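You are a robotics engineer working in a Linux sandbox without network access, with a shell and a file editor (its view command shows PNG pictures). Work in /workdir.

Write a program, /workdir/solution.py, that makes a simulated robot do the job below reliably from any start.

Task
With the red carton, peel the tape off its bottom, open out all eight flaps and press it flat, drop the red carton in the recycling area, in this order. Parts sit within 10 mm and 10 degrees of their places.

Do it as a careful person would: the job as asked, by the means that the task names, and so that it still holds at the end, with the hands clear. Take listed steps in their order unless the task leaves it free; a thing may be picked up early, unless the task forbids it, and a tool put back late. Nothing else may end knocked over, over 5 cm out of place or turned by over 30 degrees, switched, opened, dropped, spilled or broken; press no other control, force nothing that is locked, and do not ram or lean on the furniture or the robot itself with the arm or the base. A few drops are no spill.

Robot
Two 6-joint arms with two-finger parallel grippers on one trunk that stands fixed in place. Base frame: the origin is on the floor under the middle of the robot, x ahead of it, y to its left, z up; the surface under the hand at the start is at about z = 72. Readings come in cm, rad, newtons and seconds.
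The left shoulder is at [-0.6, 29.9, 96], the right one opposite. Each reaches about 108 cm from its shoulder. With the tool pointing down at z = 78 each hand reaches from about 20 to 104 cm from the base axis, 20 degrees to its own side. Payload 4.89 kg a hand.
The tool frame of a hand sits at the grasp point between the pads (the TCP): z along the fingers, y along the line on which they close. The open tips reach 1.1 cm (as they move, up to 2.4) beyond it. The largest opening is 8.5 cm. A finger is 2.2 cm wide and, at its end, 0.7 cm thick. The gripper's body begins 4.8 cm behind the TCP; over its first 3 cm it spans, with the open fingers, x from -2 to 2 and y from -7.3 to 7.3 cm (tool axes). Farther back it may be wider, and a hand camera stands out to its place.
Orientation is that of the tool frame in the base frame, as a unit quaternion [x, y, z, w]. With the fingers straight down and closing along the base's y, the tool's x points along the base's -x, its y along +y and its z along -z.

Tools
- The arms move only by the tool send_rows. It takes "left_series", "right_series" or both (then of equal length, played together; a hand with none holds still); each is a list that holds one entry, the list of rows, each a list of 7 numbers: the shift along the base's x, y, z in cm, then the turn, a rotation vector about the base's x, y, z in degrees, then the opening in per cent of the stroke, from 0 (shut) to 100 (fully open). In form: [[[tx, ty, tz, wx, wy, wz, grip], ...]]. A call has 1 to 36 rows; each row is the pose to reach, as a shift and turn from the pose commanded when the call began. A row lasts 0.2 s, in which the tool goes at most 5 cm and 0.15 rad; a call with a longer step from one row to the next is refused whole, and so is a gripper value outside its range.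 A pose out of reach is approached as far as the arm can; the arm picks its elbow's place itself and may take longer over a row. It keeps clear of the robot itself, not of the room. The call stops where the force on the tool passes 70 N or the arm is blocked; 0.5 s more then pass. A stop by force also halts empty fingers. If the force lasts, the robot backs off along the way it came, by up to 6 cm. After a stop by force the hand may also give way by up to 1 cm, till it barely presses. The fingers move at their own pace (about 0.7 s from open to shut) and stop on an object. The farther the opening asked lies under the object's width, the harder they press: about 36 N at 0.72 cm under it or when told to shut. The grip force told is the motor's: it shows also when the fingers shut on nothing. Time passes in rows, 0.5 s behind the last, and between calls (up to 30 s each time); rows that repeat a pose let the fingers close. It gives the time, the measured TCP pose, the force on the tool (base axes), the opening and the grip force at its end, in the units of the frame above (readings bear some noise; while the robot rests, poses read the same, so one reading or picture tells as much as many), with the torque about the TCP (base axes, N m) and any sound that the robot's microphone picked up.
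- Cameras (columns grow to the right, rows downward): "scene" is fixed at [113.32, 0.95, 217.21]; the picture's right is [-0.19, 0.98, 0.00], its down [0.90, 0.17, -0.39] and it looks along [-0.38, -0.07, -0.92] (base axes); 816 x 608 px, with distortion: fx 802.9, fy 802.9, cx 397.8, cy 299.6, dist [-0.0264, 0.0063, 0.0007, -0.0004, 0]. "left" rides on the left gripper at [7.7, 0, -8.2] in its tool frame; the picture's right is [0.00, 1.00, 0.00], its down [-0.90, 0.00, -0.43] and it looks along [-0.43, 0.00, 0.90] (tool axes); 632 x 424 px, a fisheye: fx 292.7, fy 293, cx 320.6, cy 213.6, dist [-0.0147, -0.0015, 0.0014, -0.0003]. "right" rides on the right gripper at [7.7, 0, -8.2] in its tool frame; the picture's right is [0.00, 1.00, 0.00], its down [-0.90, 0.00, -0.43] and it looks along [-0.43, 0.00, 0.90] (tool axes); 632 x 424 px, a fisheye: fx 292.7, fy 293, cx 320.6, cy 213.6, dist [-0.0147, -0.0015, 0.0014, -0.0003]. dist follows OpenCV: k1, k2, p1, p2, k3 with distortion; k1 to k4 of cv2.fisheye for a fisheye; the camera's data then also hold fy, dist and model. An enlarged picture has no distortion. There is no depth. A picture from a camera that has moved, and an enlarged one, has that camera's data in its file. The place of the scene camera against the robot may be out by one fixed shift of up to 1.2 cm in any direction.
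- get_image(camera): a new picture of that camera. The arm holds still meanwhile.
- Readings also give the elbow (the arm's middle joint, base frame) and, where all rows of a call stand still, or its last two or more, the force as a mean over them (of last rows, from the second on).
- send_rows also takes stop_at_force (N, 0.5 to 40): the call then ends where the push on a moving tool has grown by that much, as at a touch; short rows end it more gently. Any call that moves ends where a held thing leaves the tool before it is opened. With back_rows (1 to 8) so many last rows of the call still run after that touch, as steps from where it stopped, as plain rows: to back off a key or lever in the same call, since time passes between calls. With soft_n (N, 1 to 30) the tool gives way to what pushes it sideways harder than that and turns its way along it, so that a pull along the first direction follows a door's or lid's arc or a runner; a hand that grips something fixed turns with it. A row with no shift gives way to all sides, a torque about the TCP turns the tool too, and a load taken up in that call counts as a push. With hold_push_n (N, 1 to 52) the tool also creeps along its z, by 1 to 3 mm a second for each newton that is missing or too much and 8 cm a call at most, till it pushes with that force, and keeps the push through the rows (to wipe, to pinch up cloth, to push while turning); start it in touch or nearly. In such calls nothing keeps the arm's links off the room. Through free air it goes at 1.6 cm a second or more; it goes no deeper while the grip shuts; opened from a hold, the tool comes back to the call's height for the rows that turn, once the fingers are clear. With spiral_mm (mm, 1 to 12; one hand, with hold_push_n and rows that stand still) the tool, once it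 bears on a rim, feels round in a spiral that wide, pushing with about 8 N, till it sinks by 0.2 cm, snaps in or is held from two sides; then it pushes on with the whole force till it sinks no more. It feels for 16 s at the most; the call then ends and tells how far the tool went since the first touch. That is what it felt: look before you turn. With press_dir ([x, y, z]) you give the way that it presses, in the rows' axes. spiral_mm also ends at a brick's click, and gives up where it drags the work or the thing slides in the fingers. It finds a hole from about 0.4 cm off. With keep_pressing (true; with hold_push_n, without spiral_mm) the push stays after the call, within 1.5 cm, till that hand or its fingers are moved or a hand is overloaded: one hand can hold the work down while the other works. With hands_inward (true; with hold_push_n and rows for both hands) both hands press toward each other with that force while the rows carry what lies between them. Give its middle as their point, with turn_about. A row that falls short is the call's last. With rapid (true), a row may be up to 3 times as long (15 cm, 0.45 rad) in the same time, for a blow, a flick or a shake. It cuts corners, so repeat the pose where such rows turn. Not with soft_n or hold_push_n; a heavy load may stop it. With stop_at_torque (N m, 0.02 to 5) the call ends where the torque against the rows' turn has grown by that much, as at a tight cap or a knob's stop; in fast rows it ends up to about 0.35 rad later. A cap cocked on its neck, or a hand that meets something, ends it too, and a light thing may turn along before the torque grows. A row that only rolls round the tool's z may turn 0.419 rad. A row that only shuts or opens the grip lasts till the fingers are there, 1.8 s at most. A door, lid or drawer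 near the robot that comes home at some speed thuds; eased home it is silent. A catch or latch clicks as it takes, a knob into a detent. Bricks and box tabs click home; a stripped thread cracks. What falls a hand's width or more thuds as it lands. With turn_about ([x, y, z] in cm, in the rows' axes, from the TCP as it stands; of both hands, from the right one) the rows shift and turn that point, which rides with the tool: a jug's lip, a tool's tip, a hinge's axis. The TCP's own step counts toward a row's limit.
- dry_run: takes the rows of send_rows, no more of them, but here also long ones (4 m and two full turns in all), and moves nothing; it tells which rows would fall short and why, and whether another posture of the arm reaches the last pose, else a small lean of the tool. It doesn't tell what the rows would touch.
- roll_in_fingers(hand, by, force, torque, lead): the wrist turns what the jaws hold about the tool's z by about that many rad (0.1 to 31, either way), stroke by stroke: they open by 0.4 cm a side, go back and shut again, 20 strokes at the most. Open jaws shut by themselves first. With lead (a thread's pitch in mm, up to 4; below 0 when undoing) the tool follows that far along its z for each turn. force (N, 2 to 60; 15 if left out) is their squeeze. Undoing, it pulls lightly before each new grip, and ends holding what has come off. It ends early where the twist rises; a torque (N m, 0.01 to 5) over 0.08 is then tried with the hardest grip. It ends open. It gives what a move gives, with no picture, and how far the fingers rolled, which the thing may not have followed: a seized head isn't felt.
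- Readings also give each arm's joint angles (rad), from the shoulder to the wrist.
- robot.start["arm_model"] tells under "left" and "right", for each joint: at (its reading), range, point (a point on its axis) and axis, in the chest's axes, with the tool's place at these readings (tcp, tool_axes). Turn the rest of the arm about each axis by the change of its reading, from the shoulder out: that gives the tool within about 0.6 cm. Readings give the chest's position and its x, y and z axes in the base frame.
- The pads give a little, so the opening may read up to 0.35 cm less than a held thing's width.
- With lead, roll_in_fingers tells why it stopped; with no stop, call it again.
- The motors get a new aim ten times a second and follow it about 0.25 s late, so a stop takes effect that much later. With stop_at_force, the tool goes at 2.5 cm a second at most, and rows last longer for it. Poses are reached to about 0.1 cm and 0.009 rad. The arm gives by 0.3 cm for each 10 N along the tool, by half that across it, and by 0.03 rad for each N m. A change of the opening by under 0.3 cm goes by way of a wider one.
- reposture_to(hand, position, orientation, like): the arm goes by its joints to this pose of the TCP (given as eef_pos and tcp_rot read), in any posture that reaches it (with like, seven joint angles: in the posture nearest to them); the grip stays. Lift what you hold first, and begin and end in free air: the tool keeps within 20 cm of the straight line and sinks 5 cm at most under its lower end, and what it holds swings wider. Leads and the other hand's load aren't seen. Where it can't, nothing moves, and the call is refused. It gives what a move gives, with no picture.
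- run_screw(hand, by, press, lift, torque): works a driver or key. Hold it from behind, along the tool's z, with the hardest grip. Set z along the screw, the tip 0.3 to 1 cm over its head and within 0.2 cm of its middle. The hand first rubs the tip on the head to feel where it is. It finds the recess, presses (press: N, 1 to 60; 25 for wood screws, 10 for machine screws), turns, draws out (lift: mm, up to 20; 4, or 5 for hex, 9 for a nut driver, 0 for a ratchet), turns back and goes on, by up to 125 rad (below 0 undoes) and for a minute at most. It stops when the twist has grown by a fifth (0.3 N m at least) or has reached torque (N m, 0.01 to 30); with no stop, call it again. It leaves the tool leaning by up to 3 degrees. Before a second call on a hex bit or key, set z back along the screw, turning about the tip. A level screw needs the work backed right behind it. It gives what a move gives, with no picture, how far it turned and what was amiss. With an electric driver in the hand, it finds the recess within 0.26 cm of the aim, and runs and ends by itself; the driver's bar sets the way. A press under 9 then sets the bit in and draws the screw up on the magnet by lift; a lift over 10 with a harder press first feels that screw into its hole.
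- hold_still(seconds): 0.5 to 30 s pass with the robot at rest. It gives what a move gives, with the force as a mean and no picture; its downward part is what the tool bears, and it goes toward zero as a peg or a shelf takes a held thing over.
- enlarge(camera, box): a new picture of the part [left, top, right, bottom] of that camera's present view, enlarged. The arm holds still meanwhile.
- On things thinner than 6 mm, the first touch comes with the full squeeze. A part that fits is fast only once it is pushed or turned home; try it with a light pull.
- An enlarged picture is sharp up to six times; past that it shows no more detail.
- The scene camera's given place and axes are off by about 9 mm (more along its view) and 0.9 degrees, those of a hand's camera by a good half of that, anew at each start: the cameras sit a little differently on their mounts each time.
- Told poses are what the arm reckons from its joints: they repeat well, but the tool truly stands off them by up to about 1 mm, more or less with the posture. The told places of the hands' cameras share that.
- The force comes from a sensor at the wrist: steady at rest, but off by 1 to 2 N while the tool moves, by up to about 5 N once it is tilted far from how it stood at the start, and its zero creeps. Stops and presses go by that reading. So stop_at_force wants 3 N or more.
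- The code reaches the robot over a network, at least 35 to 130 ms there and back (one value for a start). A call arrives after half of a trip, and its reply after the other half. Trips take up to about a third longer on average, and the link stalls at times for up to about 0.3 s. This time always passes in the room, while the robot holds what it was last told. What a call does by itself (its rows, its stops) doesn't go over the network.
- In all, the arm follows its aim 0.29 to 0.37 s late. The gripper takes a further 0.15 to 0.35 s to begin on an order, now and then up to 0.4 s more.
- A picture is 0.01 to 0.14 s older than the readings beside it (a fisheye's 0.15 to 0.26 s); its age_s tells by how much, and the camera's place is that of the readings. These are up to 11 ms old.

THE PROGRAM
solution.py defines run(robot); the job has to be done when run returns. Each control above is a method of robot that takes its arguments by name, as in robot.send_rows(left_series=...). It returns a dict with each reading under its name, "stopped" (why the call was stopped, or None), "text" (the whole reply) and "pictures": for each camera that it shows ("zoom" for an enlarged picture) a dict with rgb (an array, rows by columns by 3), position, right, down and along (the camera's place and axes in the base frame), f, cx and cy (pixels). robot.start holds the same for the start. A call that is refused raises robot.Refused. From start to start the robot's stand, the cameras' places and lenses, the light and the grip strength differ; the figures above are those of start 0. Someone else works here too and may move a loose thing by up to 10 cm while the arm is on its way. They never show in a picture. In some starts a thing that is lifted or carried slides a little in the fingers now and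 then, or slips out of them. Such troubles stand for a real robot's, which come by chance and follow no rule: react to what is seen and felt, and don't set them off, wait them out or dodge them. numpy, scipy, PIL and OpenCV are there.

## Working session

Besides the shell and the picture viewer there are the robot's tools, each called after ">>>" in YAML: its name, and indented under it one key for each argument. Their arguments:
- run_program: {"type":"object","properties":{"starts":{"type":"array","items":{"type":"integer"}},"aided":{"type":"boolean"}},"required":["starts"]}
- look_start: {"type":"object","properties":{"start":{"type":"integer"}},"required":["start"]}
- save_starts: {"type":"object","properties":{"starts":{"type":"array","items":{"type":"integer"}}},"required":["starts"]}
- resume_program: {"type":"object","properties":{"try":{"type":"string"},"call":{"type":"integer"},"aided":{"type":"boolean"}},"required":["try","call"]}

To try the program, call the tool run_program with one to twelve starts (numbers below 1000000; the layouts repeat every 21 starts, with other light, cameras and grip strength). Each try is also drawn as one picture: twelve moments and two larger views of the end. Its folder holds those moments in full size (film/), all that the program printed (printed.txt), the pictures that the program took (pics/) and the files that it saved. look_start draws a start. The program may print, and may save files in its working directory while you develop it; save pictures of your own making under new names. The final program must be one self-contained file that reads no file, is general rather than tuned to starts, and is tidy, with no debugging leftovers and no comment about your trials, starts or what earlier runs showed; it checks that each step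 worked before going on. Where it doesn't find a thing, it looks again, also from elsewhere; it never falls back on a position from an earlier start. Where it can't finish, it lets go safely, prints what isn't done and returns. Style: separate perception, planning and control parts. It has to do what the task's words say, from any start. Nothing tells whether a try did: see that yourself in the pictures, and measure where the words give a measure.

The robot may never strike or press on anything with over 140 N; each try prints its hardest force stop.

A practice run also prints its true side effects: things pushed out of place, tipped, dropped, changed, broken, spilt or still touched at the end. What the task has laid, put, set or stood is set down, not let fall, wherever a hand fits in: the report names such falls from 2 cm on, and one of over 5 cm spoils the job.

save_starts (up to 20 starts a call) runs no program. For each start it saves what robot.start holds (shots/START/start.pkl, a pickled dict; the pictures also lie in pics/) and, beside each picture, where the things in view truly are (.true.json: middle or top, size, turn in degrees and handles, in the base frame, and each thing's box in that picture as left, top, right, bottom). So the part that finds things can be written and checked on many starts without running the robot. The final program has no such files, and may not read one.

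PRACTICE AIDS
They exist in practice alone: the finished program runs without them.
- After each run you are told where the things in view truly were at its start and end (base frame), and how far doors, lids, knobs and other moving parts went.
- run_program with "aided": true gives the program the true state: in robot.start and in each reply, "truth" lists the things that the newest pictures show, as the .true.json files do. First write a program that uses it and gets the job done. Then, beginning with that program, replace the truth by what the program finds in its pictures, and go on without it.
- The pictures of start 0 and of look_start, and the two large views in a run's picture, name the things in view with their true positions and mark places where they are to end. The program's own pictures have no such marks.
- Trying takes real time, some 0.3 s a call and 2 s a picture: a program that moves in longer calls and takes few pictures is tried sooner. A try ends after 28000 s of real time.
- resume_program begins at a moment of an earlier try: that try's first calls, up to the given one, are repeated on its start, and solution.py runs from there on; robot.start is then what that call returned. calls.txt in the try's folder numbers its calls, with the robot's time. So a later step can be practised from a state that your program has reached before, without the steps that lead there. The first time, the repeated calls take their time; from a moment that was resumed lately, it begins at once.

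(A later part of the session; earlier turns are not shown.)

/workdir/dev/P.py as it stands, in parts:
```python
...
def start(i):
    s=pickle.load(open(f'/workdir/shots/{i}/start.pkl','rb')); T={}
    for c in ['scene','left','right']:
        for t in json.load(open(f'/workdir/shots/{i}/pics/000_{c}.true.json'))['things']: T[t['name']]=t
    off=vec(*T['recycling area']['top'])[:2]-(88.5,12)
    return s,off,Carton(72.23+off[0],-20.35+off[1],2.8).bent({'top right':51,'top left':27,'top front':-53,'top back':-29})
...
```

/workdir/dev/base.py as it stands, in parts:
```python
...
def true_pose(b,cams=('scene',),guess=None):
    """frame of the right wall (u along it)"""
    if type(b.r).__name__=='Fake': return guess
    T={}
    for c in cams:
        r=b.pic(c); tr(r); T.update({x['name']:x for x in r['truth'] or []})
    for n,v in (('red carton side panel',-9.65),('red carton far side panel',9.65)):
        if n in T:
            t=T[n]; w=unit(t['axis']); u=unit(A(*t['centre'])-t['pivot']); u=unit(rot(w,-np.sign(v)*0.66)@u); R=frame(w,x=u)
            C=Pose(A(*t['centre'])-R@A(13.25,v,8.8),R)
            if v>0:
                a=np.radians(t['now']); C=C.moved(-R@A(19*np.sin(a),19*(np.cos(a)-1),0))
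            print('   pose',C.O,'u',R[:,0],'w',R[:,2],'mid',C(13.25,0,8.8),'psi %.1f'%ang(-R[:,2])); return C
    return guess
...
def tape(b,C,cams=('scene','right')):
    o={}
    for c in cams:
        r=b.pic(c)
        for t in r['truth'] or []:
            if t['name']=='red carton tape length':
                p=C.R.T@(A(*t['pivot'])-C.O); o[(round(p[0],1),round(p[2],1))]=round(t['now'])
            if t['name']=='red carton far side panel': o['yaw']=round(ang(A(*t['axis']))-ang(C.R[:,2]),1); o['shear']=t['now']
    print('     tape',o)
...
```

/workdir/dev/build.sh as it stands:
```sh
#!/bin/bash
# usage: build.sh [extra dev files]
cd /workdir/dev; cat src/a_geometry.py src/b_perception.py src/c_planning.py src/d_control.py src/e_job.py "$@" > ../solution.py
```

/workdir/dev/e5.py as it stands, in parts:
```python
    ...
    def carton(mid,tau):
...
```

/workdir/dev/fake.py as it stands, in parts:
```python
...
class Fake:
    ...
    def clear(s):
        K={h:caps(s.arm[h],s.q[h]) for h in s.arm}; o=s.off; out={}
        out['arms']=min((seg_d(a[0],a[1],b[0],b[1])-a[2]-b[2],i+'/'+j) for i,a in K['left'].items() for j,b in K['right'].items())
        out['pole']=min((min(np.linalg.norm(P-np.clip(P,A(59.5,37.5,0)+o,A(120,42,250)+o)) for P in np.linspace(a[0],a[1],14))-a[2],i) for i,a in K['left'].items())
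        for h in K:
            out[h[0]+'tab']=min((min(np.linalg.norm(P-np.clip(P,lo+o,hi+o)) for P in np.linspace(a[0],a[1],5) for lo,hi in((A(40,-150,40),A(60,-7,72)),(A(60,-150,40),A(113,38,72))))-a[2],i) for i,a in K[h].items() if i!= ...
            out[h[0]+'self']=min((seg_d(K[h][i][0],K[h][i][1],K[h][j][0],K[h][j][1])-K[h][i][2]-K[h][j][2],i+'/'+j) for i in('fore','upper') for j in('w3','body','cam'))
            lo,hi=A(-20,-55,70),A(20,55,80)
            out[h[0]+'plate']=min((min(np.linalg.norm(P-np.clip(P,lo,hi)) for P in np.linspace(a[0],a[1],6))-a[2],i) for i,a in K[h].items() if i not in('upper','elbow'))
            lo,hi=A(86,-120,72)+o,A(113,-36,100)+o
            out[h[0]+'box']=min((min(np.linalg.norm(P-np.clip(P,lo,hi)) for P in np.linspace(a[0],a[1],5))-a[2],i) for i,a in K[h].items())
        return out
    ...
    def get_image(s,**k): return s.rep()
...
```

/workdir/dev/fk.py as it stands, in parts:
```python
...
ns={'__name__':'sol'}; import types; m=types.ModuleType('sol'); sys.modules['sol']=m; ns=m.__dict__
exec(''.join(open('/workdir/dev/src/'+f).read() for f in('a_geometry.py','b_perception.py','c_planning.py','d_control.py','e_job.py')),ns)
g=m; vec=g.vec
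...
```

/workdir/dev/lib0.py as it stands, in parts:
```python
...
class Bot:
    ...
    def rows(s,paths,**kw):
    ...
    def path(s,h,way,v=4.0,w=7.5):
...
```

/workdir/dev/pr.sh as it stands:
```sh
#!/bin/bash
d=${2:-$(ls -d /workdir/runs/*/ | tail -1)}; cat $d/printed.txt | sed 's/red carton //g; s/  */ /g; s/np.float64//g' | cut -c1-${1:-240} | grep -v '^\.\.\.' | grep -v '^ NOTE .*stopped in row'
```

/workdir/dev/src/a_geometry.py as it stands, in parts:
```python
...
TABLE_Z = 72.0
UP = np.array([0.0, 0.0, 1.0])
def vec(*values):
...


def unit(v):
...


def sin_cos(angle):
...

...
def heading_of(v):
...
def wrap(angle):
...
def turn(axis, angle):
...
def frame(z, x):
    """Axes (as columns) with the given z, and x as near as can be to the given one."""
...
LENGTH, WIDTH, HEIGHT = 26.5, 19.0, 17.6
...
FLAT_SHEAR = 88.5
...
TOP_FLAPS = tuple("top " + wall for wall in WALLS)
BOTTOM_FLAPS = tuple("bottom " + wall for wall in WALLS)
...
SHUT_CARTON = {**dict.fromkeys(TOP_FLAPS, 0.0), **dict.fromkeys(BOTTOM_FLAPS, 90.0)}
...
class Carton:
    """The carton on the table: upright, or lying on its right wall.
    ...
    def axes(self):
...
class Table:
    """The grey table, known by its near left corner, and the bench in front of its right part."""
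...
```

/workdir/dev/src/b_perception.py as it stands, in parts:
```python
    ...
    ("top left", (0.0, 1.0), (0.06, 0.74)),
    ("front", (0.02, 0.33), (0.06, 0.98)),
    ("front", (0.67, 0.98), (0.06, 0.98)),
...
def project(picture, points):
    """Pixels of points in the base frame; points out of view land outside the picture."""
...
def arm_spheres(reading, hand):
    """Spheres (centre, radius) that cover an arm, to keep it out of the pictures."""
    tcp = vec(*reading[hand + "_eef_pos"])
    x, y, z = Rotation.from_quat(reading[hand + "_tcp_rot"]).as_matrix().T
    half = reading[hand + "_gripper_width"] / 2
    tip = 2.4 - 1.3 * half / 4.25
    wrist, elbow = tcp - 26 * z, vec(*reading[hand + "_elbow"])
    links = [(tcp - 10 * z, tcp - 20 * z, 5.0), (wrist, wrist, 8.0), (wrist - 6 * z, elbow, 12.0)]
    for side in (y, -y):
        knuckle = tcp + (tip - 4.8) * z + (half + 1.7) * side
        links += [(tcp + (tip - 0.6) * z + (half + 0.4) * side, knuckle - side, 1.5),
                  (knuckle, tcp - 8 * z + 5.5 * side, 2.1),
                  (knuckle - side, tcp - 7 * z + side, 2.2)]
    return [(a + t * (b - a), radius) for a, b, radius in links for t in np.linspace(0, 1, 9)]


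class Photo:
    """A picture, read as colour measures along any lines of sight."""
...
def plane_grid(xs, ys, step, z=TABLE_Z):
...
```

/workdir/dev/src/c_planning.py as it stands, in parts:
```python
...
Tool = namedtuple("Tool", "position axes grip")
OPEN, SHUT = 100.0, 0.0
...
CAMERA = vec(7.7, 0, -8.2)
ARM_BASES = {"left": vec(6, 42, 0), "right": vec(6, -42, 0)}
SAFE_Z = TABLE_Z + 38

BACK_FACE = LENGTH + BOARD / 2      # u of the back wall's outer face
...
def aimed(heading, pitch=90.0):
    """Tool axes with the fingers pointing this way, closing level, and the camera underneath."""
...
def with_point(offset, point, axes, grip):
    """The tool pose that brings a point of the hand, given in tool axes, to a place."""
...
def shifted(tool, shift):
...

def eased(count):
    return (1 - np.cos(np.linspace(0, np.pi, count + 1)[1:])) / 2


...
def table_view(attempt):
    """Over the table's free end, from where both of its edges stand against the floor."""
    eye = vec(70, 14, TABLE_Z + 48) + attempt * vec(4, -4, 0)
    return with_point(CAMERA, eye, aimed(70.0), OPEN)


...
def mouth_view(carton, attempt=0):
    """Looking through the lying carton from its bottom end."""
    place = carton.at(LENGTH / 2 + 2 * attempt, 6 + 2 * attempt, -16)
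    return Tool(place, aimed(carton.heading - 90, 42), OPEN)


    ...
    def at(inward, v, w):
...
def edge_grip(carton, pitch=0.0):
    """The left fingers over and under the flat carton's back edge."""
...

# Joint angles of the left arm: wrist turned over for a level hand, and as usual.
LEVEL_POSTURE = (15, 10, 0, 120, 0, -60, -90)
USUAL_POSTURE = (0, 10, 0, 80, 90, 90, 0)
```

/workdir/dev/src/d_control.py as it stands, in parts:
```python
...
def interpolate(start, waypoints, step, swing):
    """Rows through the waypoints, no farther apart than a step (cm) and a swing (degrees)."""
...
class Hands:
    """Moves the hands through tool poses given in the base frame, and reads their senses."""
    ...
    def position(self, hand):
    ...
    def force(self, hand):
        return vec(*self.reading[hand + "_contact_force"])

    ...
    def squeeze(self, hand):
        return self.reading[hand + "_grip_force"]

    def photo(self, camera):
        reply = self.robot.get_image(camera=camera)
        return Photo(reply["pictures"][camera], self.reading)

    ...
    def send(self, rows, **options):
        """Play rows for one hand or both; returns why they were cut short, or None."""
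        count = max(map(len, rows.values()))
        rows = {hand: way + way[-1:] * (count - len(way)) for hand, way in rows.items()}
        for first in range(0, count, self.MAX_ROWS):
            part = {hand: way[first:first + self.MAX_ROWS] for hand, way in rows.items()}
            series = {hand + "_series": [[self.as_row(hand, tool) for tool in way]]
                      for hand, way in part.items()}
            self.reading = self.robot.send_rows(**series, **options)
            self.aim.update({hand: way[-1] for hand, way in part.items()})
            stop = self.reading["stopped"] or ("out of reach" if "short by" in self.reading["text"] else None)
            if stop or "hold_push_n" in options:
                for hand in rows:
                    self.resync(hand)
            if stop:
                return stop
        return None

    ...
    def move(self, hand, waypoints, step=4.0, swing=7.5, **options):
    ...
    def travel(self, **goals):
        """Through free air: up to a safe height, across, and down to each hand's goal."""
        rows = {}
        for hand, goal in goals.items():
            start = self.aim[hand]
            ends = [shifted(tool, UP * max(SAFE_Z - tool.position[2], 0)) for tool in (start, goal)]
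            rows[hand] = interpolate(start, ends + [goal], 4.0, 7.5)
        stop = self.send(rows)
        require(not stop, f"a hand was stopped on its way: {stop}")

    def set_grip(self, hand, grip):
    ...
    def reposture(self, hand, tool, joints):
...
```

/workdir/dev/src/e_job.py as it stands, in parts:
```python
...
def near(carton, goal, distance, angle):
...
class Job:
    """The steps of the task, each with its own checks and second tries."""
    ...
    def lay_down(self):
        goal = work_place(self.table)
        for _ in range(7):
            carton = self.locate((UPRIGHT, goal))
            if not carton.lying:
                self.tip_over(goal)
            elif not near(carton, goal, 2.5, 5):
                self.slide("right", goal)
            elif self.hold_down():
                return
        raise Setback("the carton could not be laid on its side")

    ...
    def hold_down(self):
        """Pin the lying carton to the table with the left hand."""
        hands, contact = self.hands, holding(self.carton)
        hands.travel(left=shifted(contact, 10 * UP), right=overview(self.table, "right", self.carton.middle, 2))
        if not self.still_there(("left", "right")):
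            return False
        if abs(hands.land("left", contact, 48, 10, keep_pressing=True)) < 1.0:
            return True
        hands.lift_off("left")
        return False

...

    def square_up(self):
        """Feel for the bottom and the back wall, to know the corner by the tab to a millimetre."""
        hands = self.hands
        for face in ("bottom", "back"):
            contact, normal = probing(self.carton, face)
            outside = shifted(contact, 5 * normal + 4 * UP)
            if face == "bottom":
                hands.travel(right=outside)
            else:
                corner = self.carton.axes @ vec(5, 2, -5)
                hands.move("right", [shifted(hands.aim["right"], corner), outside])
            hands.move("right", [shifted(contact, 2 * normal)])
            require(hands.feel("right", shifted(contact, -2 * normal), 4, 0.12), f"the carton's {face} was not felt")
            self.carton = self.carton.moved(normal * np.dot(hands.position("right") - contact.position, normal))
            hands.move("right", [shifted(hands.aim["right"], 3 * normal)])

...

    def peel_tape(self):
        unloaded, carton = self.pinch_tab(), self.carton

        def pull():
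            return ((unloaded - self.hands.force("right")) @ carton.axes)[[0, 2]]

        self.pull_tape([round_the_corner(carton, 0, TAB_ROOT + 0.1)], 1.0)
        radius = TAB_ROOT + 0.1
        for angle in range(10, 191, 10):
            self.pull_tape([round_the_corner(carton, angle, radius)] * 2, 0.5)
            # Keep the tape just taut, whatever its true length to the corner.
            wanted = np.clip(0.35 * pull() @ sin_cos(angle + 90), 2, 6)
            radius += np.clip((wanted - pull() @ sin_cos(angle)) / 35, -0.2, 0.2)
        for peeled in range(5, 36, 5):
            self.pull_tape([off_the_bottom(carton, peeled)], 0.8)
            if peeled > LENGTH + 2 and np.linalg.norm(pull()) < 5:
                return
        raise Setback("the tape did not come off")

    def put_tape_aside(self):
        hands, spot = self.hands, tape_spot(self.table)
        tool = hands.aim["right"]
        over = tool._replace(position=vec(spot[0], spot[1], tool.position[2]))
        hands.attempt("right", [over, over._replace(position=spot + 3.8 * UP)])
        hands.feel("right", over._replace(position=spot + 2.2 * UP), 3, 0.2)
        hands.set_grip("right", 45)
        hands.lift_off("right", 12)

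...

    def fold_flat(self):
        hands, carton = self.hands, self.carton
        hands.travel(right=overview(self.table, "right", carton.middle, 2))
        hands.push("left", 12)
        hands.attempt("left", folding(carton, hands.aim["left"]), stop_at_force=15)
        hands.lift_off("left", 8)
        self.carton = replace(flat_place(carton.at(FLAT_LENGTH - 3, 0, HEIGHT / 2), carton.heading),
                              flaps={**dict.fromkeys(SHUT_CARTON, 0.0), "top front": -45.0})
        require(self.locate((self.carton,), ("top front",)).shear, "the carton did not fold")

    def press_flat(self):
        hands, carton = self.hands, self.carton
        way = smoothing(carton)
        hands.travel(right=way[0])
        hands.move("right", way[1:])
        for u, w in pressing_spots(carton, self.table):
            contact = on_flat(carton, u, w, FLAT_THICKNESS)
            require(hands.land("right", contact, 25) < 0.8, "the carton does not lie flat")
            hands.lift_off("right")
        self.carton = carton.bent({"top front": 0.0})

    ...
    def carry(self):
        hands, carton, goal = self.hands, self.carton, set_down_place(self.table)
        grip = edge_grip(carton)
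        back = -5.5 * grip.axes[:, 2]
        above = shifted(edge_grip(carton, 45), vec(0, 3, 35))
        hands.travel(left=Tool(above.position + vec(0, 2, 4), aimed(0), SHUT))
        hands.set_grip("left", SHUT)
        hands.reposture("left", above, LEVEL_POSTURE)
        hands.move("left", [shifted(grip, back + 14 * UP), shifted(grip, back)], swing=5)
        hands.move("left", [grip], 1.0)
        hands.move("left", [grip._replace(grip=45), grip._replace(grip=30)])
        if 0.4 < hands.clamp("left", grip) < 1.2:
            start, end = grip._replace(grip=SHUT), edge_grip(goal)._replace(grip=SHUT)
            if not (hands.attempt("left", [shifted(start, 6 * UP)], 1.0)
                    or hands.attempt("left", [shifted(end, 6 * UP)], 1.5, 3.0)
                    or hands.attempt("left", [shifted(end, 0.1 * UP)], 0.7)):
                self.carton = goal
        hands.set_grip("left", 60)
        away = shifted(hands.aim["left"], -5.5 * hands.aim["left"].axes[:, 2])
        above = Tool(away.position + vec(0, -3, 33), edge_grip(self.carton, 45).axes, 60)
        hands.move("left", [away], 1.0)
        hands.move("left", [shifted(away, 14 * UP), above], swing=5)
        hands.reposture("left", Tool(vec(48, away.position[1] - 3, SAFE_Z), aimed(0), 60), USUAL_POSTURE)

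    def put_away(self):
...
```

View /workdir/start0/pics/000_scene.png

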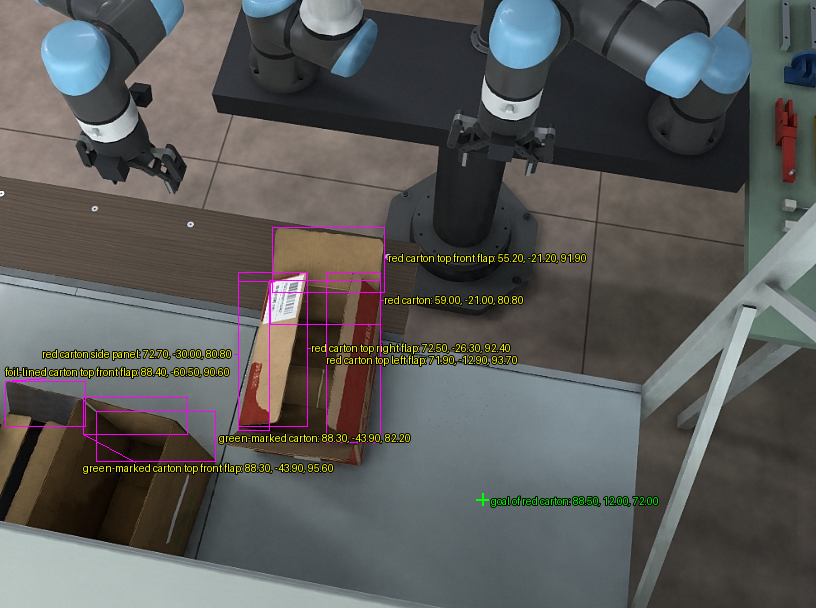

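```bash
cd /workdir/dev; cat > /tmp/pl.py <<'E'
from P import *
s,off,C=start(0); p=Photo(s['pictures']['scene'],s).picture
def back(px,z):
    from scipy.optimize import least_squares
    r=least_squares(lambda q:(project(p,np.array([[q[0],q[1],z]]))[0].astype(float)-px),[20,0],diff_step=1e-3,x_scale=10); return r.x
for n,px,z in (('front r',(215,92),80),('front l',(745,178),80),('base l',(686,125),81),('base r',(283,68),81),('back',(380,14),80),('tab corner',(641,388),72),('nook',(408,335),72)):
    print(n,back(np.array(px,float),z))
E
python3 - <<'E'
import sys; sys.path.insert(0,'/workdir/dev'); exec(open('/tmp/pl.py').read())
E
python3 - <<'E'
import cv2
im=cv2.imread('/workdir/shots/0/pics/000_scene.png')[0:230,180:816]; cv2.imwrite('/workdir/v/m.jpg',cv2.resize((im.astype(float)*2).clip(0,255).astype('uint8'),None,fx=2,fy=2))
E
```

```text
front r [18.36  0.  ]
front l [16.54  0.  ]
base l [0. 0.]
base r [10.34  0.  ]
back [0. 0.]
tab corner [62.23  0.  ]
nook [59.9  0. ]
```

View /workdir/v/m.jpg

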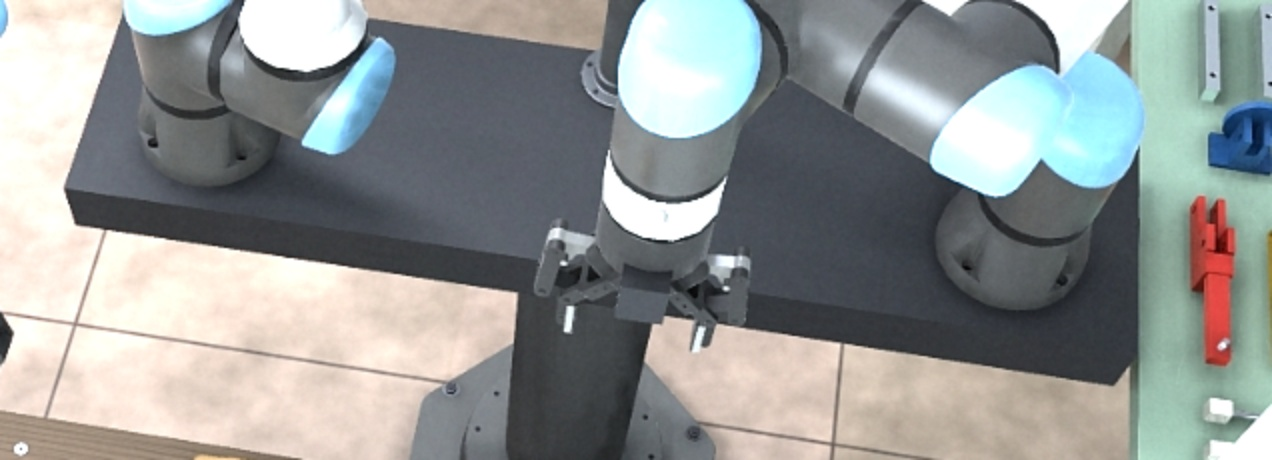

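```bash
cd /workdir/dev; cat > /tmp/pl.py <<'E'
from P import *
s,off,C=start(0); p=Photo(s['pictures']['scene'],s).picture
def back(px,z):
    g=plane_grid((-30,100),(-80,80),0.1,z); d=np.linalg.norm(project(p,g)-px,axis=-1); return g[np.unravel_index(d.argmin(),d.shape)]
f=lambda x,y:(180+x/2,y/2)
for n,px,z in (('front r',f(66,189),80),('front l',f(1115,350),80),('base l front',f(1013,308),80),('base r front',f(205,184),80),('base l side',f(936,240),80.5),('base l side2',f(1090,258),80.5),('tab corner',(641,388),72)):
    print(n,back(np.array(px,float),z))
E
python3 - <<'E'
import sys; sys.path.insert(0,'/workdir/dev'); exec(open('/tmp/pl.py').read())
E
```

```text
front r [ 17.8 -56.4  80. ]
front l [17.1 51.8 80. ]
base l front [14.  41.5 80. ]
base r front [ 14.5 -42.3  80. ]
base l side [ 7.6 33.1 80.5]
base l side2 [ 6.8 48.8 80.5]
tab corner [62.2 37.8 72. ]
```

```bash
cd /workdir/dev; sed -i 's/lo,hi=A(-20,-55,70),A(20,55,80)/lo,hi=A(-20,-55,70),A(17.5,55,80)/' fake.py
python3 - <<'E'
import re
def sub(f,a,b):
    s=open('src/'+f).read(); assert s.count(a)==1,(f,a,s.count(a)); open('src/'+f,'w').write(s.replace(a,b))
sub('c_planning.py','''    eye = vec(70, 14, TABLE_Z + 48) + attempt * vec(4, -4, 0)
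    return with_point(CAMERA, eye, aimed(70.0), OPEN)''','''    eye = vec(64, 3, TABLE_Z + 50) + attempt * vec(4, -2, 0)
    return with_point(CAMERA, eye, aimed(-20.0 - 20 * attempt), OPEN)''')
sub('c_planning.py','''    place = carton.at(LENGTH / 2 + 2 * attempt, 6 + 2 * attempt, -16)
    return Tool(place, aimed(carton.heading - 90, 42), OPEN)''','''    place = carton.at(11 - 2 * attempt, 10 + 2 * attempt, -14)
    return Tool(place, aimed(carton.heading - 100, 47), OPEN)''')
sub('c_planning.py','''def eased(count):''','''def overhead(hand, tool):
    """The pose raised to the safe height, and drawn in to where the arm reaches up there."""
    out = (tool.position - ARM_BASES[hand]) * vec(1, 1, 0)
    excess = max(np.linalg.norm(out) - HIGH_REACH, 0)
    return shifted(tool, UP * max(SAFE_Z - tool.position[2], 0) - excess * unit(out))


def eased(count):''')
sub('c_planning.py','''SAFE_Z = TABLE_Z + 38
''','''SAFE_Z, HIGH_REACH = TABLE_Z + 38, 76.0
''')
sub('d_control.py','''            ends = [shifted(tool, UP * max(SAFE_Z - tool.position[2], 0)) for tool in (start, goal)]
            rows[hand] = interpolate(start, ends + [goal], 4.0, 7.5)''','''            rows[hand] = interpolate(start, [overhead(hand, start), overhead(hand, goal), goal], 4.0, 7.5)''')
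sub('e_job.py','shifted(contact, 10 * UP), right','shifted(contact, 7 * UP), right')
sub('e_job.py','''        hands.set_grip("left", 60)
        away = shifted(hands.aim["left"], -5.5 * hands.aim["left"].axes[:, 2])
        above = Tool(away.position + vec(0, -3, 33), edge_grip(self.carton, 45).axes, 60)
        hands.move("left", [away], 1.0)
        hands.move("left", [shifted(away, 14 * UP), above], swing=5)
        hands.reposture("left", Tool(vec(48, away.position[1] - 3, SAFE_Z), aimed(0), 60), USUAL_POSTURE)
''','''        hands.set_grip("left", OPEN)
        away = leaving_edge(hands.aim["left"])
        hands.move("left", away, swing=4)
        hands.reposture("left", Tool(vec(48, away[-1].position[1], SAFE_Z), aimed(0), OPEN), USUAL_POSTURE)
''')
sub('c_planning.py','''# Joint angles of the left arm''','''def leaving_edge(tool):
    """The open hand tilts till its lower finger is out from under the edge, and rises."""
    forward = tool.axes[:, 2]
    tilted = Tool(tool.position - 3 * forward + UP, turn(np.cross(UP, forward), 45) @ tool.axes, OPEN)
    return [tilted, shifted(tilted, 12 * UP), shifted(tilted, vec(0, -3, 33))]


# Joint angles of the left arm''')
sub('b_perception.py','''    ("front", (0.02, 0.33)''','''    ("top right", (0.65, 1.0), (0.06, 0.5)),
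    ("front", (0.02, 0.33)''')
E
cat > sub.py <<'E'
def sub(f,a,b):
    import glob
    f=glob.glob('/workdir/dev/src/'+f+'*')[0]
    s=open(f).read(); assert s.count(a)==1,(f,a,s.count(a)); open(f,'w').write(s.replace(a,b))
E
python3 fk.py 0 1 2 2>&1 | cut -c1-200 | grep -v 'rtab=3(cam)'
```

```text
START 0
     call 116 reposture [  19.   17.   81.  -41.  -70. -111.] err0.000
     call 126 reposture [24.  4. 92. 96. 90. 24.] err0.000
away:1141/bring:1111/locate:909/travel:826 !! call 134 l q[ 13  -7 102 126  92   3] err0.000 dq0.24 s1.00 r q[ -9  -6  96 110  58 -56] err0.000 dq0.11 s0.85 pole=1(w1)
time 283 calls 134
START 1
     call 116 reposture [   7.    4.   97.  -42.  -62. -122.] err0.000
put_away:1140/carry:1130                   !! call 122 l q[  16   42  143   94 -106  -90] err0.000 dq0.07 s0.75 lplate=3(w3)
put_away:1140/carry:1131                   !! call 123 l q[  16   54  139  103 -106  -90] err0.000 dq0.03 s0.96 lplate=3(w3)
put_away:1140/carry:1133/set_grip:830      !! call 124 l q[  16   54  139  103 -106  -90] err0.000 dq0.00 s0.96 lplate=3(w3)
put_away:1140/carry:1135                   !! call 125 l q[  20    0  102  -35 -104  -76] err0.000 dq0.13 s0.96 lplate=3(w3)
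     call 126 reposture [ 12.  -4. 100.  96.  90.  12.] err0.000
time 285 calls 134
START 2
     call 116 reposture [  17.   23.   73.  -44.  -69. -113.] err0.000
     call 126 reposture [24.  4. 92. 96. 90. 24.] err0.000
_away:1141/bring:1113/slide:963/travel:826 !! call 128 l q[ 13  45  69 114  90  13] err0.000 dq0.22 s1.00 pole=3(w1)
away:1141/bring:1111/locate:909/travel:826 !! call 134 l q[ 12  -1  96 126  91   2] err0.000 dq0.24 s1.00 r q[ -8   1  90 111  58 -55] err0.000 dq0.11 s0.85 pole=1(w1)
time 283 calls 134
```

```bash
cd /workdir/dev; python3 - <<'E'
import json
for t in json.load(open('/workdir/shots/0/pics/000_scene.true.json'))['things']:
    if 'red' in t['name'] or 'recy' in t['name']: print({k:v for k,v in t.items() if k not in('box',)})
E
ls /workdir/runs | tail -3; ls /workdir/runs/$(ls /workdir/runs | tail -1)
```

```text
{'name': 'red carton', 'centre': [59.0, -21.0, 80.8], 'size': [19.0, 0.3, 16.5], 'yaw': -87.0, 'tilt': 0, 'foot_top_z': [72.5, 89.1]}
{'name': 'recycling area', 'top': [88.5, 12.0, 72.0], 'size': [52.0, 50.0], 'yaw': -90.0}
{'name': 'red carton top right flap', 'centre': [72.5, -26.3, 92.4], 'handles': [[72.4, -23.5, 94.7]], 'moves': 'turns', 'axis': [-1.0, -0.05, 0.0], 'pivot': [72.7, -30.0, 89.4], 'now': 51.2, 'shut_open': [90.0, 0.0]}
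{'name': 'red carton top front flap', 'centre': [55.2, -21.2, 91.9], 'handles': [[52.3, -21.3, 94.1]], 'moves': 'turns', 'axis': [-0.05, 1.0, 0.0], 'pivot': [59.0, -21.0, 89.1], 'now': -53.3, 'shut_open': [90.0, 0.0]}
{'name': 'red carton top left flap', 'centre': [71.9, -12.9, 93.7], 'handles': [[71.9, -14.6, 96.8]], 'moves': 'turns', 'axis': [1.0, 0.05, 0.0], 'pivot': [71.8, -10.7, 89.4], 'now': 27.4, 'shut_open': [90.0, 0.0]}
{'name': 'red carton side panel', 'centre': [72.7, -30.0, 80.8], 'handles': [[72.7, -30.0, 87.4]], 'moves': 'turns', 'axis': [0.0, 0.0, 1.0], 'pivot': [59.6, -30.5, 80.7], 'now': -0.0, 'shut_open': [0.0, 88.0]}
022_start9
023_start9
024_start9
calls.txt
film
film.png
pics
printed.txt
solution.py
```

```bash
cd /workdir/dev; python3 - <<'E'
from sub import sub
sub('c','carton.middle + 5 * carton.axes[:, 0], carton.heading - 180','carton.middle + carton.axes @ vec(10, 0, -3), carton.heading - 180')
E
cat > aid.py <<'E'


# ---------------- dev aid
import pickle, traceback, time as _time
np.set_printoptions(precision=2, suppress=True, linewidth=200)
SUBST = globals().get('SUBST', False)
_A = {'photos': [], 'n': 0, 'T': {}, 'job': None, 'calls': 0}


def _truth_carton(T):
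    flaps = {n[11:-5]: t['now'] for n, t in T.items() if n.startswith('red carton') and n.endswith('flap')}
    for n, v in (('red carton side panel', -9.65), ('red carton far side panel', 9.65)):
        if n in T:
            t = T[n]; w = unit(t['axis']); u = unit(vec(*t['centre']) - t['pivot']); u = turn(w, -np.sign(v) * 0.66) @ u
            R = frame(w, u); O = vec(*t['centre']) - R @ vec(13.25, v, 8.8); a = t['now']; s, c = sin_cos(a)
            if v > 0: O = O - R @ vec(19 * s, 19 * (c - 1), 0)
            lying = R[2, 1] > 0.7
            m = O + R @ (vec((LENGTH + WIDTH * s) / 2, -9.8, 8.8) if lying else vec(13.25, 0, 0))
            tilt = np.degrees(np.arccos(np.clip(R[2, 1] if lying else R[2, 2], -1, 1)))
            return Carton(m[0], m[1], heading_of(R[:, 0]) % 360, lying, a, {**SHUT_CARTON, **flaps}), tilt, m[2], flaps
    return None, 0, 0, flaps


def _fl(f):
    return ' '.join('%s%s%.0f' % (k[0].upper(), k.split()[1][0], f[k]) for k in TOP_FLAPS + BOTTOM_FLAPS if k in f)


def _desc(c):
    return 'None' if c is None else '(%.2f,%.2f,%.1f)%s sh%.0f' % (c.x, c.y, c.heading, 'L' if c.lying else 'U', c.shear)


def _where():
    return '/'.join(x.name for x in traceback.extract_stack() if x.name in vars(Job) or x.name in ('land', 'feel', 'clamp', 'travel', 'push'))[-46:]


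class _Spy:
    def __init__(s, r):
        s.r = r; s.start = r.start; s.Refused = r.Refused

    def __getattr__(s, k):
        def f(**kw):
            o = getattr(s.r, k)(**kw); _A['calls'] += 1
            if k == 'get_image':
                _A['T'].update({t['name']: t for t in o.get('truth') or []})
            else:
                hs = [h for h in ('left', 'right') if h + '_series' in kw or kw.get('hand') == h]
                print('%d t%.0f %s' % (_A['calls'], o['time'], _where()), *['%s%s F%s w%.2f g%.0f' % (h[0], vec(*o[h + '_eef_pos']), np.round(vec(*o[h + '_contact_force']), 1), o[h + '_gripper_width'], o[h + '_grip_force']) for h in hs], ('STOP ' + o['stopped']) if o['stopped'] else '', 'SHORT' if 'short by' in o['text'] else '', 'SOUND ' + o['text'].split('sound')[-1][:80].replace('\n', ' ') if 'sound' in o['text'] else '')
            return o
        return f


_photo0 = Hands.photo
def _photo(s, camera):
    reply = s.robot.get_image(camera=camera); p = reply['pictures'][camera]
    _A['photos'].append((camera, {**p, 'rgb': cv2.imencode('.png', p['rgb'])[1]}, {k: v for k, v in s.reading.items() if k != 'pictures'}))
    return Photo(p, s.reading)
Hands.photo = _photo


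def _dump(tag, **more):
    _A['n'] += 1
    pickle.dump(dict(tag=tag, photos=_A['photos'], T=_A['T'], **more), open('see%02d.pkl' % _A['n'], 'wb')); _A['photos'] = []


def _asdict(c):
    return c and dict(vars(c))


_see0 = Job.see
def _see(s, cameras, shapes, flaps):
    _A['T'] = {}; _A['photos'] = []; t0 = _time.process_time(); prior = s.carton
    c = _see0(s, cameras, shapes, flaps); dt = _time.process_time() - t0
    if _A['aided'] and len(cameras) == 1: s.hands.robot.get_image(camera='scene')
    t, tilt, z, fl = _truth_carton(_A['T'])
    _dump(_where(), prior=_asdict(prior), est=_asdict(c), true=_asdict(t), shapes=[_asdict(x) for x in shapes], flaps=flaps)
    print('## see%02d %s %.1fs fit%.2f est %s %s' % (_A['n'], _where(), dt, _A.get('fit', 0), _desc(c), _fl({k: c.flaps[k] for k in flaps}) if c else ''))
    if t: print('##    true %s tilt%.0f z%.1f %s' % (_desc(t), tilt, z, _fl(fl)), ('err %.2f %.2f %.1f' % (c.x - t.x, c.y - t.y, wrap(c.heading - t.heading))) if c else '')
    if SUBST and t and (c is None or not near(c, t, 1.5, 3) or any(abs(c.flaps[k] - fl[k]) > 30 for k in flaps if k in fl)):
        print('##    SUBSTITUTED'); c = replace(t, shear=FLAT_SHEAR if t.shear > 45 else 0.0, flaps={**(prior or t).flaps, **fl})
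    return c
Job.see = _see

_agree0 = agreement
def agreement(v, c):
    _A['fit'] = _agree0(v, c); return _A['fit']

_ft0 = find_table
def find_table(p):
    t = _ft0(p); _dump('table'); a = _A['T'].get('recycling area')
    print('## table', t and t.corner, a and vec(*a['top']) - vec(28, -26, 0))
    if SUBST and a and (t is None or np.linalg.norm(t.recycling_area - a['top']) > 2): t = Table(vec(*a['top']) - vec(28, -26, 0))
    return t


def _peek(job, tag):
    if not _A['aided']: return
    _A['T'] = {}
    for c in ('scene', 'right'): job.hands.robot.get_image(camera=c)
    t, tilt, z, fl = _truth_carton(_A['T'])
    tp = _A['T'].get('red carton tape length', {})
    print('## after', tag, 'model', _desc(job.carton), 'true', _desc(t), 'tilt%.0f z%.1f' % (tilt, z), _fl(fl), 'tape', tp.get('centre'), tp.get('now'))


def _wrapstep(n):
    f0 = getattr(Job, n)
    def g(s, *a, **k):
        try: return f0(s, *a, **k)
        finally: _peek(s, n)
    g.__name__ = n; setattr(Job, n, g)
for _n in ('tip_over', 'slide', 'square_up', 'peel_tape', 'put_tape_aside', 'fold_flat', 'press_flat', 'carry'):
    if hasattr(Job, _n): _wrapstep(_n)

_run0 = run
def run(robot):
    _A['aided'] = bool(robot.start.get('truth'))
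    try: _run0(_Spy(robot))
    except Exception: traceback.print_exc(); print(traceback.format_exc()[-1500:])
    print('.' * 2500)
E
echo 'SUBST=True' > subst.py; ./build.sh subst.py aid.py; python3 fk.py 0 2 | cut -c1-200 | grep -v 'rtab=3(cam)'
```

```text
START 0
     call 116 reposture [  19.   17.   81.  -41.  -70. -111.] err0.000
     call 126 reposture [24.  4. 92. 96. 90. 24.] err0.000
time 283 calls 134
START 2
     call 116 reposture [  17.   23.   73.  -44.  -69. -113.] err0.000
     call 126 reposture [24.  4. 92. 96. 90. 24.] err0.000
time 283 calls 134
```

>>> run_program:
  starts: [0]
  aided: true

```text
start 0: the program ran to its end; ended at 157 s after 86 calls; force stops 0; side effects: red box left is still touched; picture: runs/025_start0/film.png
truly, at the start (base frame, cm): red carton middle [59.0, -21.0, 80.8], turned -87.0 degrees; recycling area top [88.5, 12.0, 72.0], turned -90.0 degrees; red carton top right flap middle [72.5, -26.3, 92.4], turned to 51.2 degrees (shut 90.0, open 0.0); red carton top front flap middle [55.2, -21.2, 91.9], turned to -53.3 degrees (shut 90.0, open 0.0); green-marked carton top front flap middle [88.3, -43.9, 95.6], turned to -1.0 degrees (shut 90.0, open 0.0); red carton top left flap middle [71.9, -12.9, 93.7], turned to 27.4 degrees (shut 90.0, open 0.0); red carton side panel middle [72.7, -30.0, 80.8], turned to -0.0 degrees (shut 0.0, open 88.0); foil-lined carton top front flap middle [88.4, -60.5, 90.6], turned to -35.0 degrees (shut 90.0, open 0.0); green-marked carton middle [88.3, -43.9, 82.2], turned -93.0 degrees
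truly, at the end (base frame, cm): red carton middle [79.0, -27.9, 81.8], turned 137.0 degrees; recycling area top [88.5, 12.0, 72.0], turned -90.0 degrees; red carton far side panel middle [69.4, -18.9, 91.4], turned to -0.6 degrees (shut 0.0, open 88.0); red carton end panel middle [59.6, -9.8, 81.8], turned to 0.6 degrees (shut 0.0, open 88.0); red carton top left flap middle [78.6, -9.1, 91.4], turned to 0.1 degrees (shut 90.0, open 0.0); red carton bottom back flap middle [57.6, -18.9, 81.7], turned to 91.8 degrees (shut 90.0, open 0.0); red carton bottom left flap middle [60.3, -28.6, 91.8], turned to -4.9 degrees (shut 90.0, open 0.0); red carton top back flap middle [66.2, 1.0, 81.8], turned to -32.7 degrees (shut 90.0, open 0.0); red carton bottom right flap middle [63.0, -25.4, 76.9], turned to 83.7 degrees (shut 90.0, open 0.0); red carton bottom front flap middle [69.9, -30.6, 81.8], turned to 90.7 degrees (shut 90.0, open 0.0); red carton top right flap middle [77.4, -10.1, 75.7], turned to 47.8 degrees (shut 90.0, open 0.0); red carton side panel middle [69.3, -18.7, 72.1], turned to -0.6 degrees (shut 0.0, open 88.0); red carton top front flap middle [89.4, -22.3, 81.7], turned to -53.1 degrees (shut 90.0, open 0.0); green-marked carton top front flap middle [88.3, -43.9, 95.6], turned to -1.0 degrees (shut 90.0, open 0.0); green-marked carton middle [88.3, -43.9, 82.2], turned -93.0 degrees; green-marked carton top left flap middle [101.3, -37.1, 96.0], turned to 3.0 degrees (shut 90.0, open 0.0)
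truly, parts that move: red carton top right flap turns from 90 (shut) to 0 (open) degrees: 51.2 at the start, 47.8 to 51.6 on the way, 47.8 at the end; red carton top front flap turns from 90 (shut) to 0 (open) degrees: -53.3 at the start, -54.3 to -53.1 on the way, -53.1 at the end; green-marked carton top front flap turns from 90 (shut) to 0 (open) degrees: -1 at the start, -1 to -1 on the way, -1 at the end; red carton top left flap turns from 90 (shut) to 0 (open) degrees: 27.4 at the start, -90.6 to 27.4 on the way, 0.1 at the end; red carton side panel turns from 0 (shut) to 88 (open) degrees: -0 at the start, -0.7 to -0 on the way, -0.6 at the end; foil-lined carton top front flap turns from 90 (shut) to 0 (open) degrees: -35 at the start, -35 to -35 on the way, -35 at the end; red carton top back flap turns from 90 (shut) to 0 (open) degrees: -28.7 at the start, -35.1 to -28.7 on the way, -32.7 at the end; red carton far side panel turns from 0 (shut) to 88 (open) degrees: 0 at the start, -0.7 to 0 on the way, -0.6 at the end
.....................................................................................................................................................................................................................................................................................................................................................................................................................................................................................................................................................................................................................................................................................................................................................................................................................................................................................................................................................................................................................................................................................................................................................................................................................................................................................................................................................................................................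..............................................................................................................................................................................................................................................................................................................................................................................................................................................................................................................................................................................................................................................................................................................................................................................................................................................................................................................................................................................................................................................................................................................................................................................................
```

```bash
cd /workdir/dev; ./pr.sh 170 | grep -v 'pull_tape' ; ls ../runs/025_start0
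```

```text
1 t2 survey/travel l[ 71.22 0.43 113.76] F[-0.4 0.6 0.3] w8.53 g0 r[ 49.98 -35. 114.99] F[ 0.1 0. -0.1] w0.00 g20 
## table [60.88 37.62 72. ] [60.5 38. 72. ]
3 t3 survey r[ 50. -35. 114.98] F[-0.3 0.2 -0.6] w0.00 g20 
7 t6 lay_down/locate/travel l[ 53.13 10.07 119.34] F[0.6 0.4 2.5] w8.53 g0 r[ 62.23 -27.76 118.14] F[-0.2 -0.9 -0.7] w8.48 g0 
## see02 lay_down/locate 1.6s fit0.43 est (72.13,-20.64,2.7)U sh0 Tf-48 Tr50 Tb-14 Tl32
## true (72.22,-20.36,2.8)U sh-0 tilt0 z72.0 Tf-53 Tr51 Tb-29 Tl27 err -0.09 -0.28 -0.1
10 t10 lay_down/tip_over/travel r[ 71.82 -13.82 104.72] F[0.1 0. 0. ] w8.48 g0 
## see03 lay_down/tip_over/still_there 0.2s fit0.88 est (71.83,-20.76,1.4)U sh0 
## true (72.22,-20.36,2.8)U sh-0 tilt0 z72.0 Tf-53 Tr51 Tb-29 Tl27 Bf90 Br90 Bb90 Bl90 err -0.39 -0.40 -1.4
13 t15 lay_down/tip_over/feel r[ 71.83 -13.84 94.7 ] F[-0.5 -0.4 -0.3] w8.48 g0 
## see04 lay_down/tip_over/still_there 0.1s fit0.92 est (71.95,-20.82,1.8)U sh0 
## true (72.22,-20.36,2.8)U sh-0 tilt0 z72.0 Tf-53 Tr51 Tb-29 Tl27 Bf90 Br90 Bb90 Bl90 err -0.27 -0.46 -1.0
16 t18 lay_down/tip_over r[ 71.71 -10.92 94.94] F[ 1. -1.3 4.4] w1.25 g0 
17 t25 lay_down/tip_over/clamp r[ 71.7 -10.89 95.04] F[-0.4 -0.1 5.2] w0.29 g14 
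18 t27 lay_down/tip_over r[ 71.95 -17.59 105.46] F[ 0.1 -0.1 -3.1] w0.29 g15 
19 t34 lay_down/tip_over r[ 63.39 -24.78 105.43] F[-0.2 0.1 -2.3] w0.29 g14 
20 t38 lay_down/tip_over r[ 75.13 -12.17 97.13] F[-0.7 -1.2 3.4] w0.29 g14 
21 t40 lay_down/tip_over r[ 75.14 -12.16 97.16] F[-0.2 -0.3 -0.1] w8.53 g0 
22 t41 lay_down/tip_over r[ 75.12 -12.14 104.9 ] F[-0.1 -0.1 -0.9] w8.53 g0 
## after tip_over model (69.38,-18.38,137.0)L sh0 true (69.30,-18.50,137.0)L sh0 tilt0 z72.0 Tf-54 Tr51 Tb-35 Tl-21 Bf90 Br90 Bb90 Bl90 tape [63.3, -24.9, 81.8] -0.1
25 t45 lay_down/locate/travel l[ 52.08 9.44 118.97] F[0.2 0.2 1.5] w8.53 g0 r[ 60.85 -26.94 117.35] F[ 0.2 -0.6 -1. ] w8.53 g0 
## see05 lay_down/locate 0.3s fit0.88 est (69.38,-19.57,137.0)L sh0 Tf-46 Tr-48 Tb-39 Tl-18
## true (69.36,-18.55,137.0)L sh-0 tilt0 z72.0 Tb-35 Tl-21 Bl90 err 0.02 -1.02 -0.0
28 t49 lay_down/hold_down/travel l[ 65.21 -14.07 100.99] F[-0.3 -0.2 1.4] w0.00 g21 r[ 51.8 -33.47 123.85] F[-0.6 -0.6 -0.5] w8.53 g0 
## see06 lay_down/hold_down/still_there 0.1s fit0.62 est None 
## true (69.36,-18.55,137.0)L sh-0 tilt0 z72.0 Tr51 Tb-35 Tl-21 Br90 Bl90 
## SUBSTITUTED
31 t50 lay_down/hold_down/land l[ 65.2 -14.03 97.95] F[-0.8 0.2 0.8] w0.00 g21 
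32 t53 lay_down/hold_down/land/feel l[ 65.22 -14.03 94.27] F[-0.3 1.1 0.1] w0.00 g21 
33 t56 lay_down/hold_down/land/push l[ 65.23 -14.04 93.91] F[-8.1 7. 47.7] w0.00 g26 
34 t60 peel_tape/pinch_tab/square_up/travel r[ 49.89 -23.52 83.39] F[-1. -0.9 -1.2] w0.00 g26 
35 t61 peel_tape/pinch_tab/square_up r[ 51.95 -21.34 79.34] F[-1. -0.9 -1. ] w0.00 g26 
36 t67 peel_tape/pinch_tab/square_up/feel r[ 53.95 -19.27 79.36] F[-2.4 -3.6 -0.8] w0.00 g26 STOP stopped in row 28 (right hand): the force on the tool changed by as much
37 t68 peel_tape/pinch_tab/square_up r[ 51.87 -21.43 79.43] F[-0.7 -0.7 -1.5] w0.00 g26 
38 t70 peel_tape/pinch_tab/square_up r[51. -8.57 83.43] F[-0.4 -0.2 -1. ] w0.00 g26 
39 t72 peel_tape/pinch_tab/square_up r[ 53.24 -10.68 79.4 ] F[-0.5 -0.3 -0.4] w0.00 g26 
40 t75 peel_tape/pinch_tab/square_up/feel r[ 54.24 -11.53 79.4 ] F[-2.1 1.7 -0.6] w0.00 g26 STOP stopped in row 15 (right hand): the force on the tool changed by as much 
41 t76 peel_tape/pinch_tab/square_up r[51.98 -9.54 79.39] F[-0.3 0.1 -1.4] w0.00 g26 
## after square_up model (69.49,-18.41,137.0)L sh0 true (69.30,-18.50,137.0)L sh-0 tilt0 z72.0 Tf-54 Tr50 Tb-34 Tl-20 Br90 Bb90 Bl90 tape [55.0, -14.1, 81.8] 24.1
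44 t79 peel_tape/pinch_tab r[53.11 -6.28 82.1 ] F[0.6 0.7 0. ] w3.80 g0 
45 t80 peel_tape/pinch_tab r[55.88 -8.96 82.05] F[ 0.3 0.8 -0.1] w3.80 g0 
46 t84 peel_tape/pinch_tab r[ 55.07 -10.55 82.05] F[-1.4 0.5 0.1] w1.27 g0 
47 t86 peel_tape/pinch_tab/clamp r[ 55.51 -10.33 82.09] F[-4.1 -1.5 1.5] w0.05 g27 
## after peel_tape model (69.49,-18.41,137.0)L sh0 true (69.36,-18.76,137.0)L sh-0 tilt0 z72.0 Tr49 Tb-33 Tl-9 Bf91 Br84 Bb90 Bl84 tape [65.0, -49.8, 81.7] 3.5
76 t133 put_tape_aside r[ 49.38 -92.13 75.82] F[-0.8 -1. -0.6] w0.05 g28 
77 t135 put_tape_aside/feel r[ 49.38 -92.07 74.75] F[-1.1 -0.7 0.4] w0.05 g27 STOP stopped in row 8 (right hand): the force on the tool changed by as much as was asked; t
78 t137 put_tape_aside r[ 49.33 -92.07 74.7 ] F[-0.6 -1. -1. ] w3.80 g0 
79 t138 put_tape_aside r[ 49.33 -92.02 86.74] F[-0.5 -0.9 -1.4] w3.80 g0 
## after put_tape_aside model (69.49,-18.41,137.0)L sh0 true (69.39,-18.79,137.0)L sh-0 tilt0 z72.0 Tr48 Tb-33 Tl-7 Bf91 Br84 Bb90 Bl84 tape [56.7, -78.3, 74.4] 0.9
82 t144 open_flaps/travel r[ 55.57 -36.66 91.79] F[-0.9 -1.6 -0.7] w8.53 g0 
83 t147 open_flaps r[ 48.36 -18.95 82.48] F[-0.4 -0.3 -0.4] w8.53 g0 
84 t150 open_flaps r[ 51.1 -22.03 83. ] F[-0.2 0.5 -1.2] w8.53 g0 
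85 t156 open_flaps r[ 38.64 -25.3 87.91] F[ 0.4 -0.3 -1.2] w8.53 g0 
86 t156 open_flaps/check_flaps r[ 38.65 -25.29 87.92] F[ 0. -0.1 -0.9] w8.53 g0 SHORT 
Not done: open_flaps the right hand was stopped: out of reach
calls.txt
film
film.png
pics
printed.txt
see01.pkl
see02.pkl
see03.pkl
see04.pkl
see05.pkl
see06.pkl
solution.py
```

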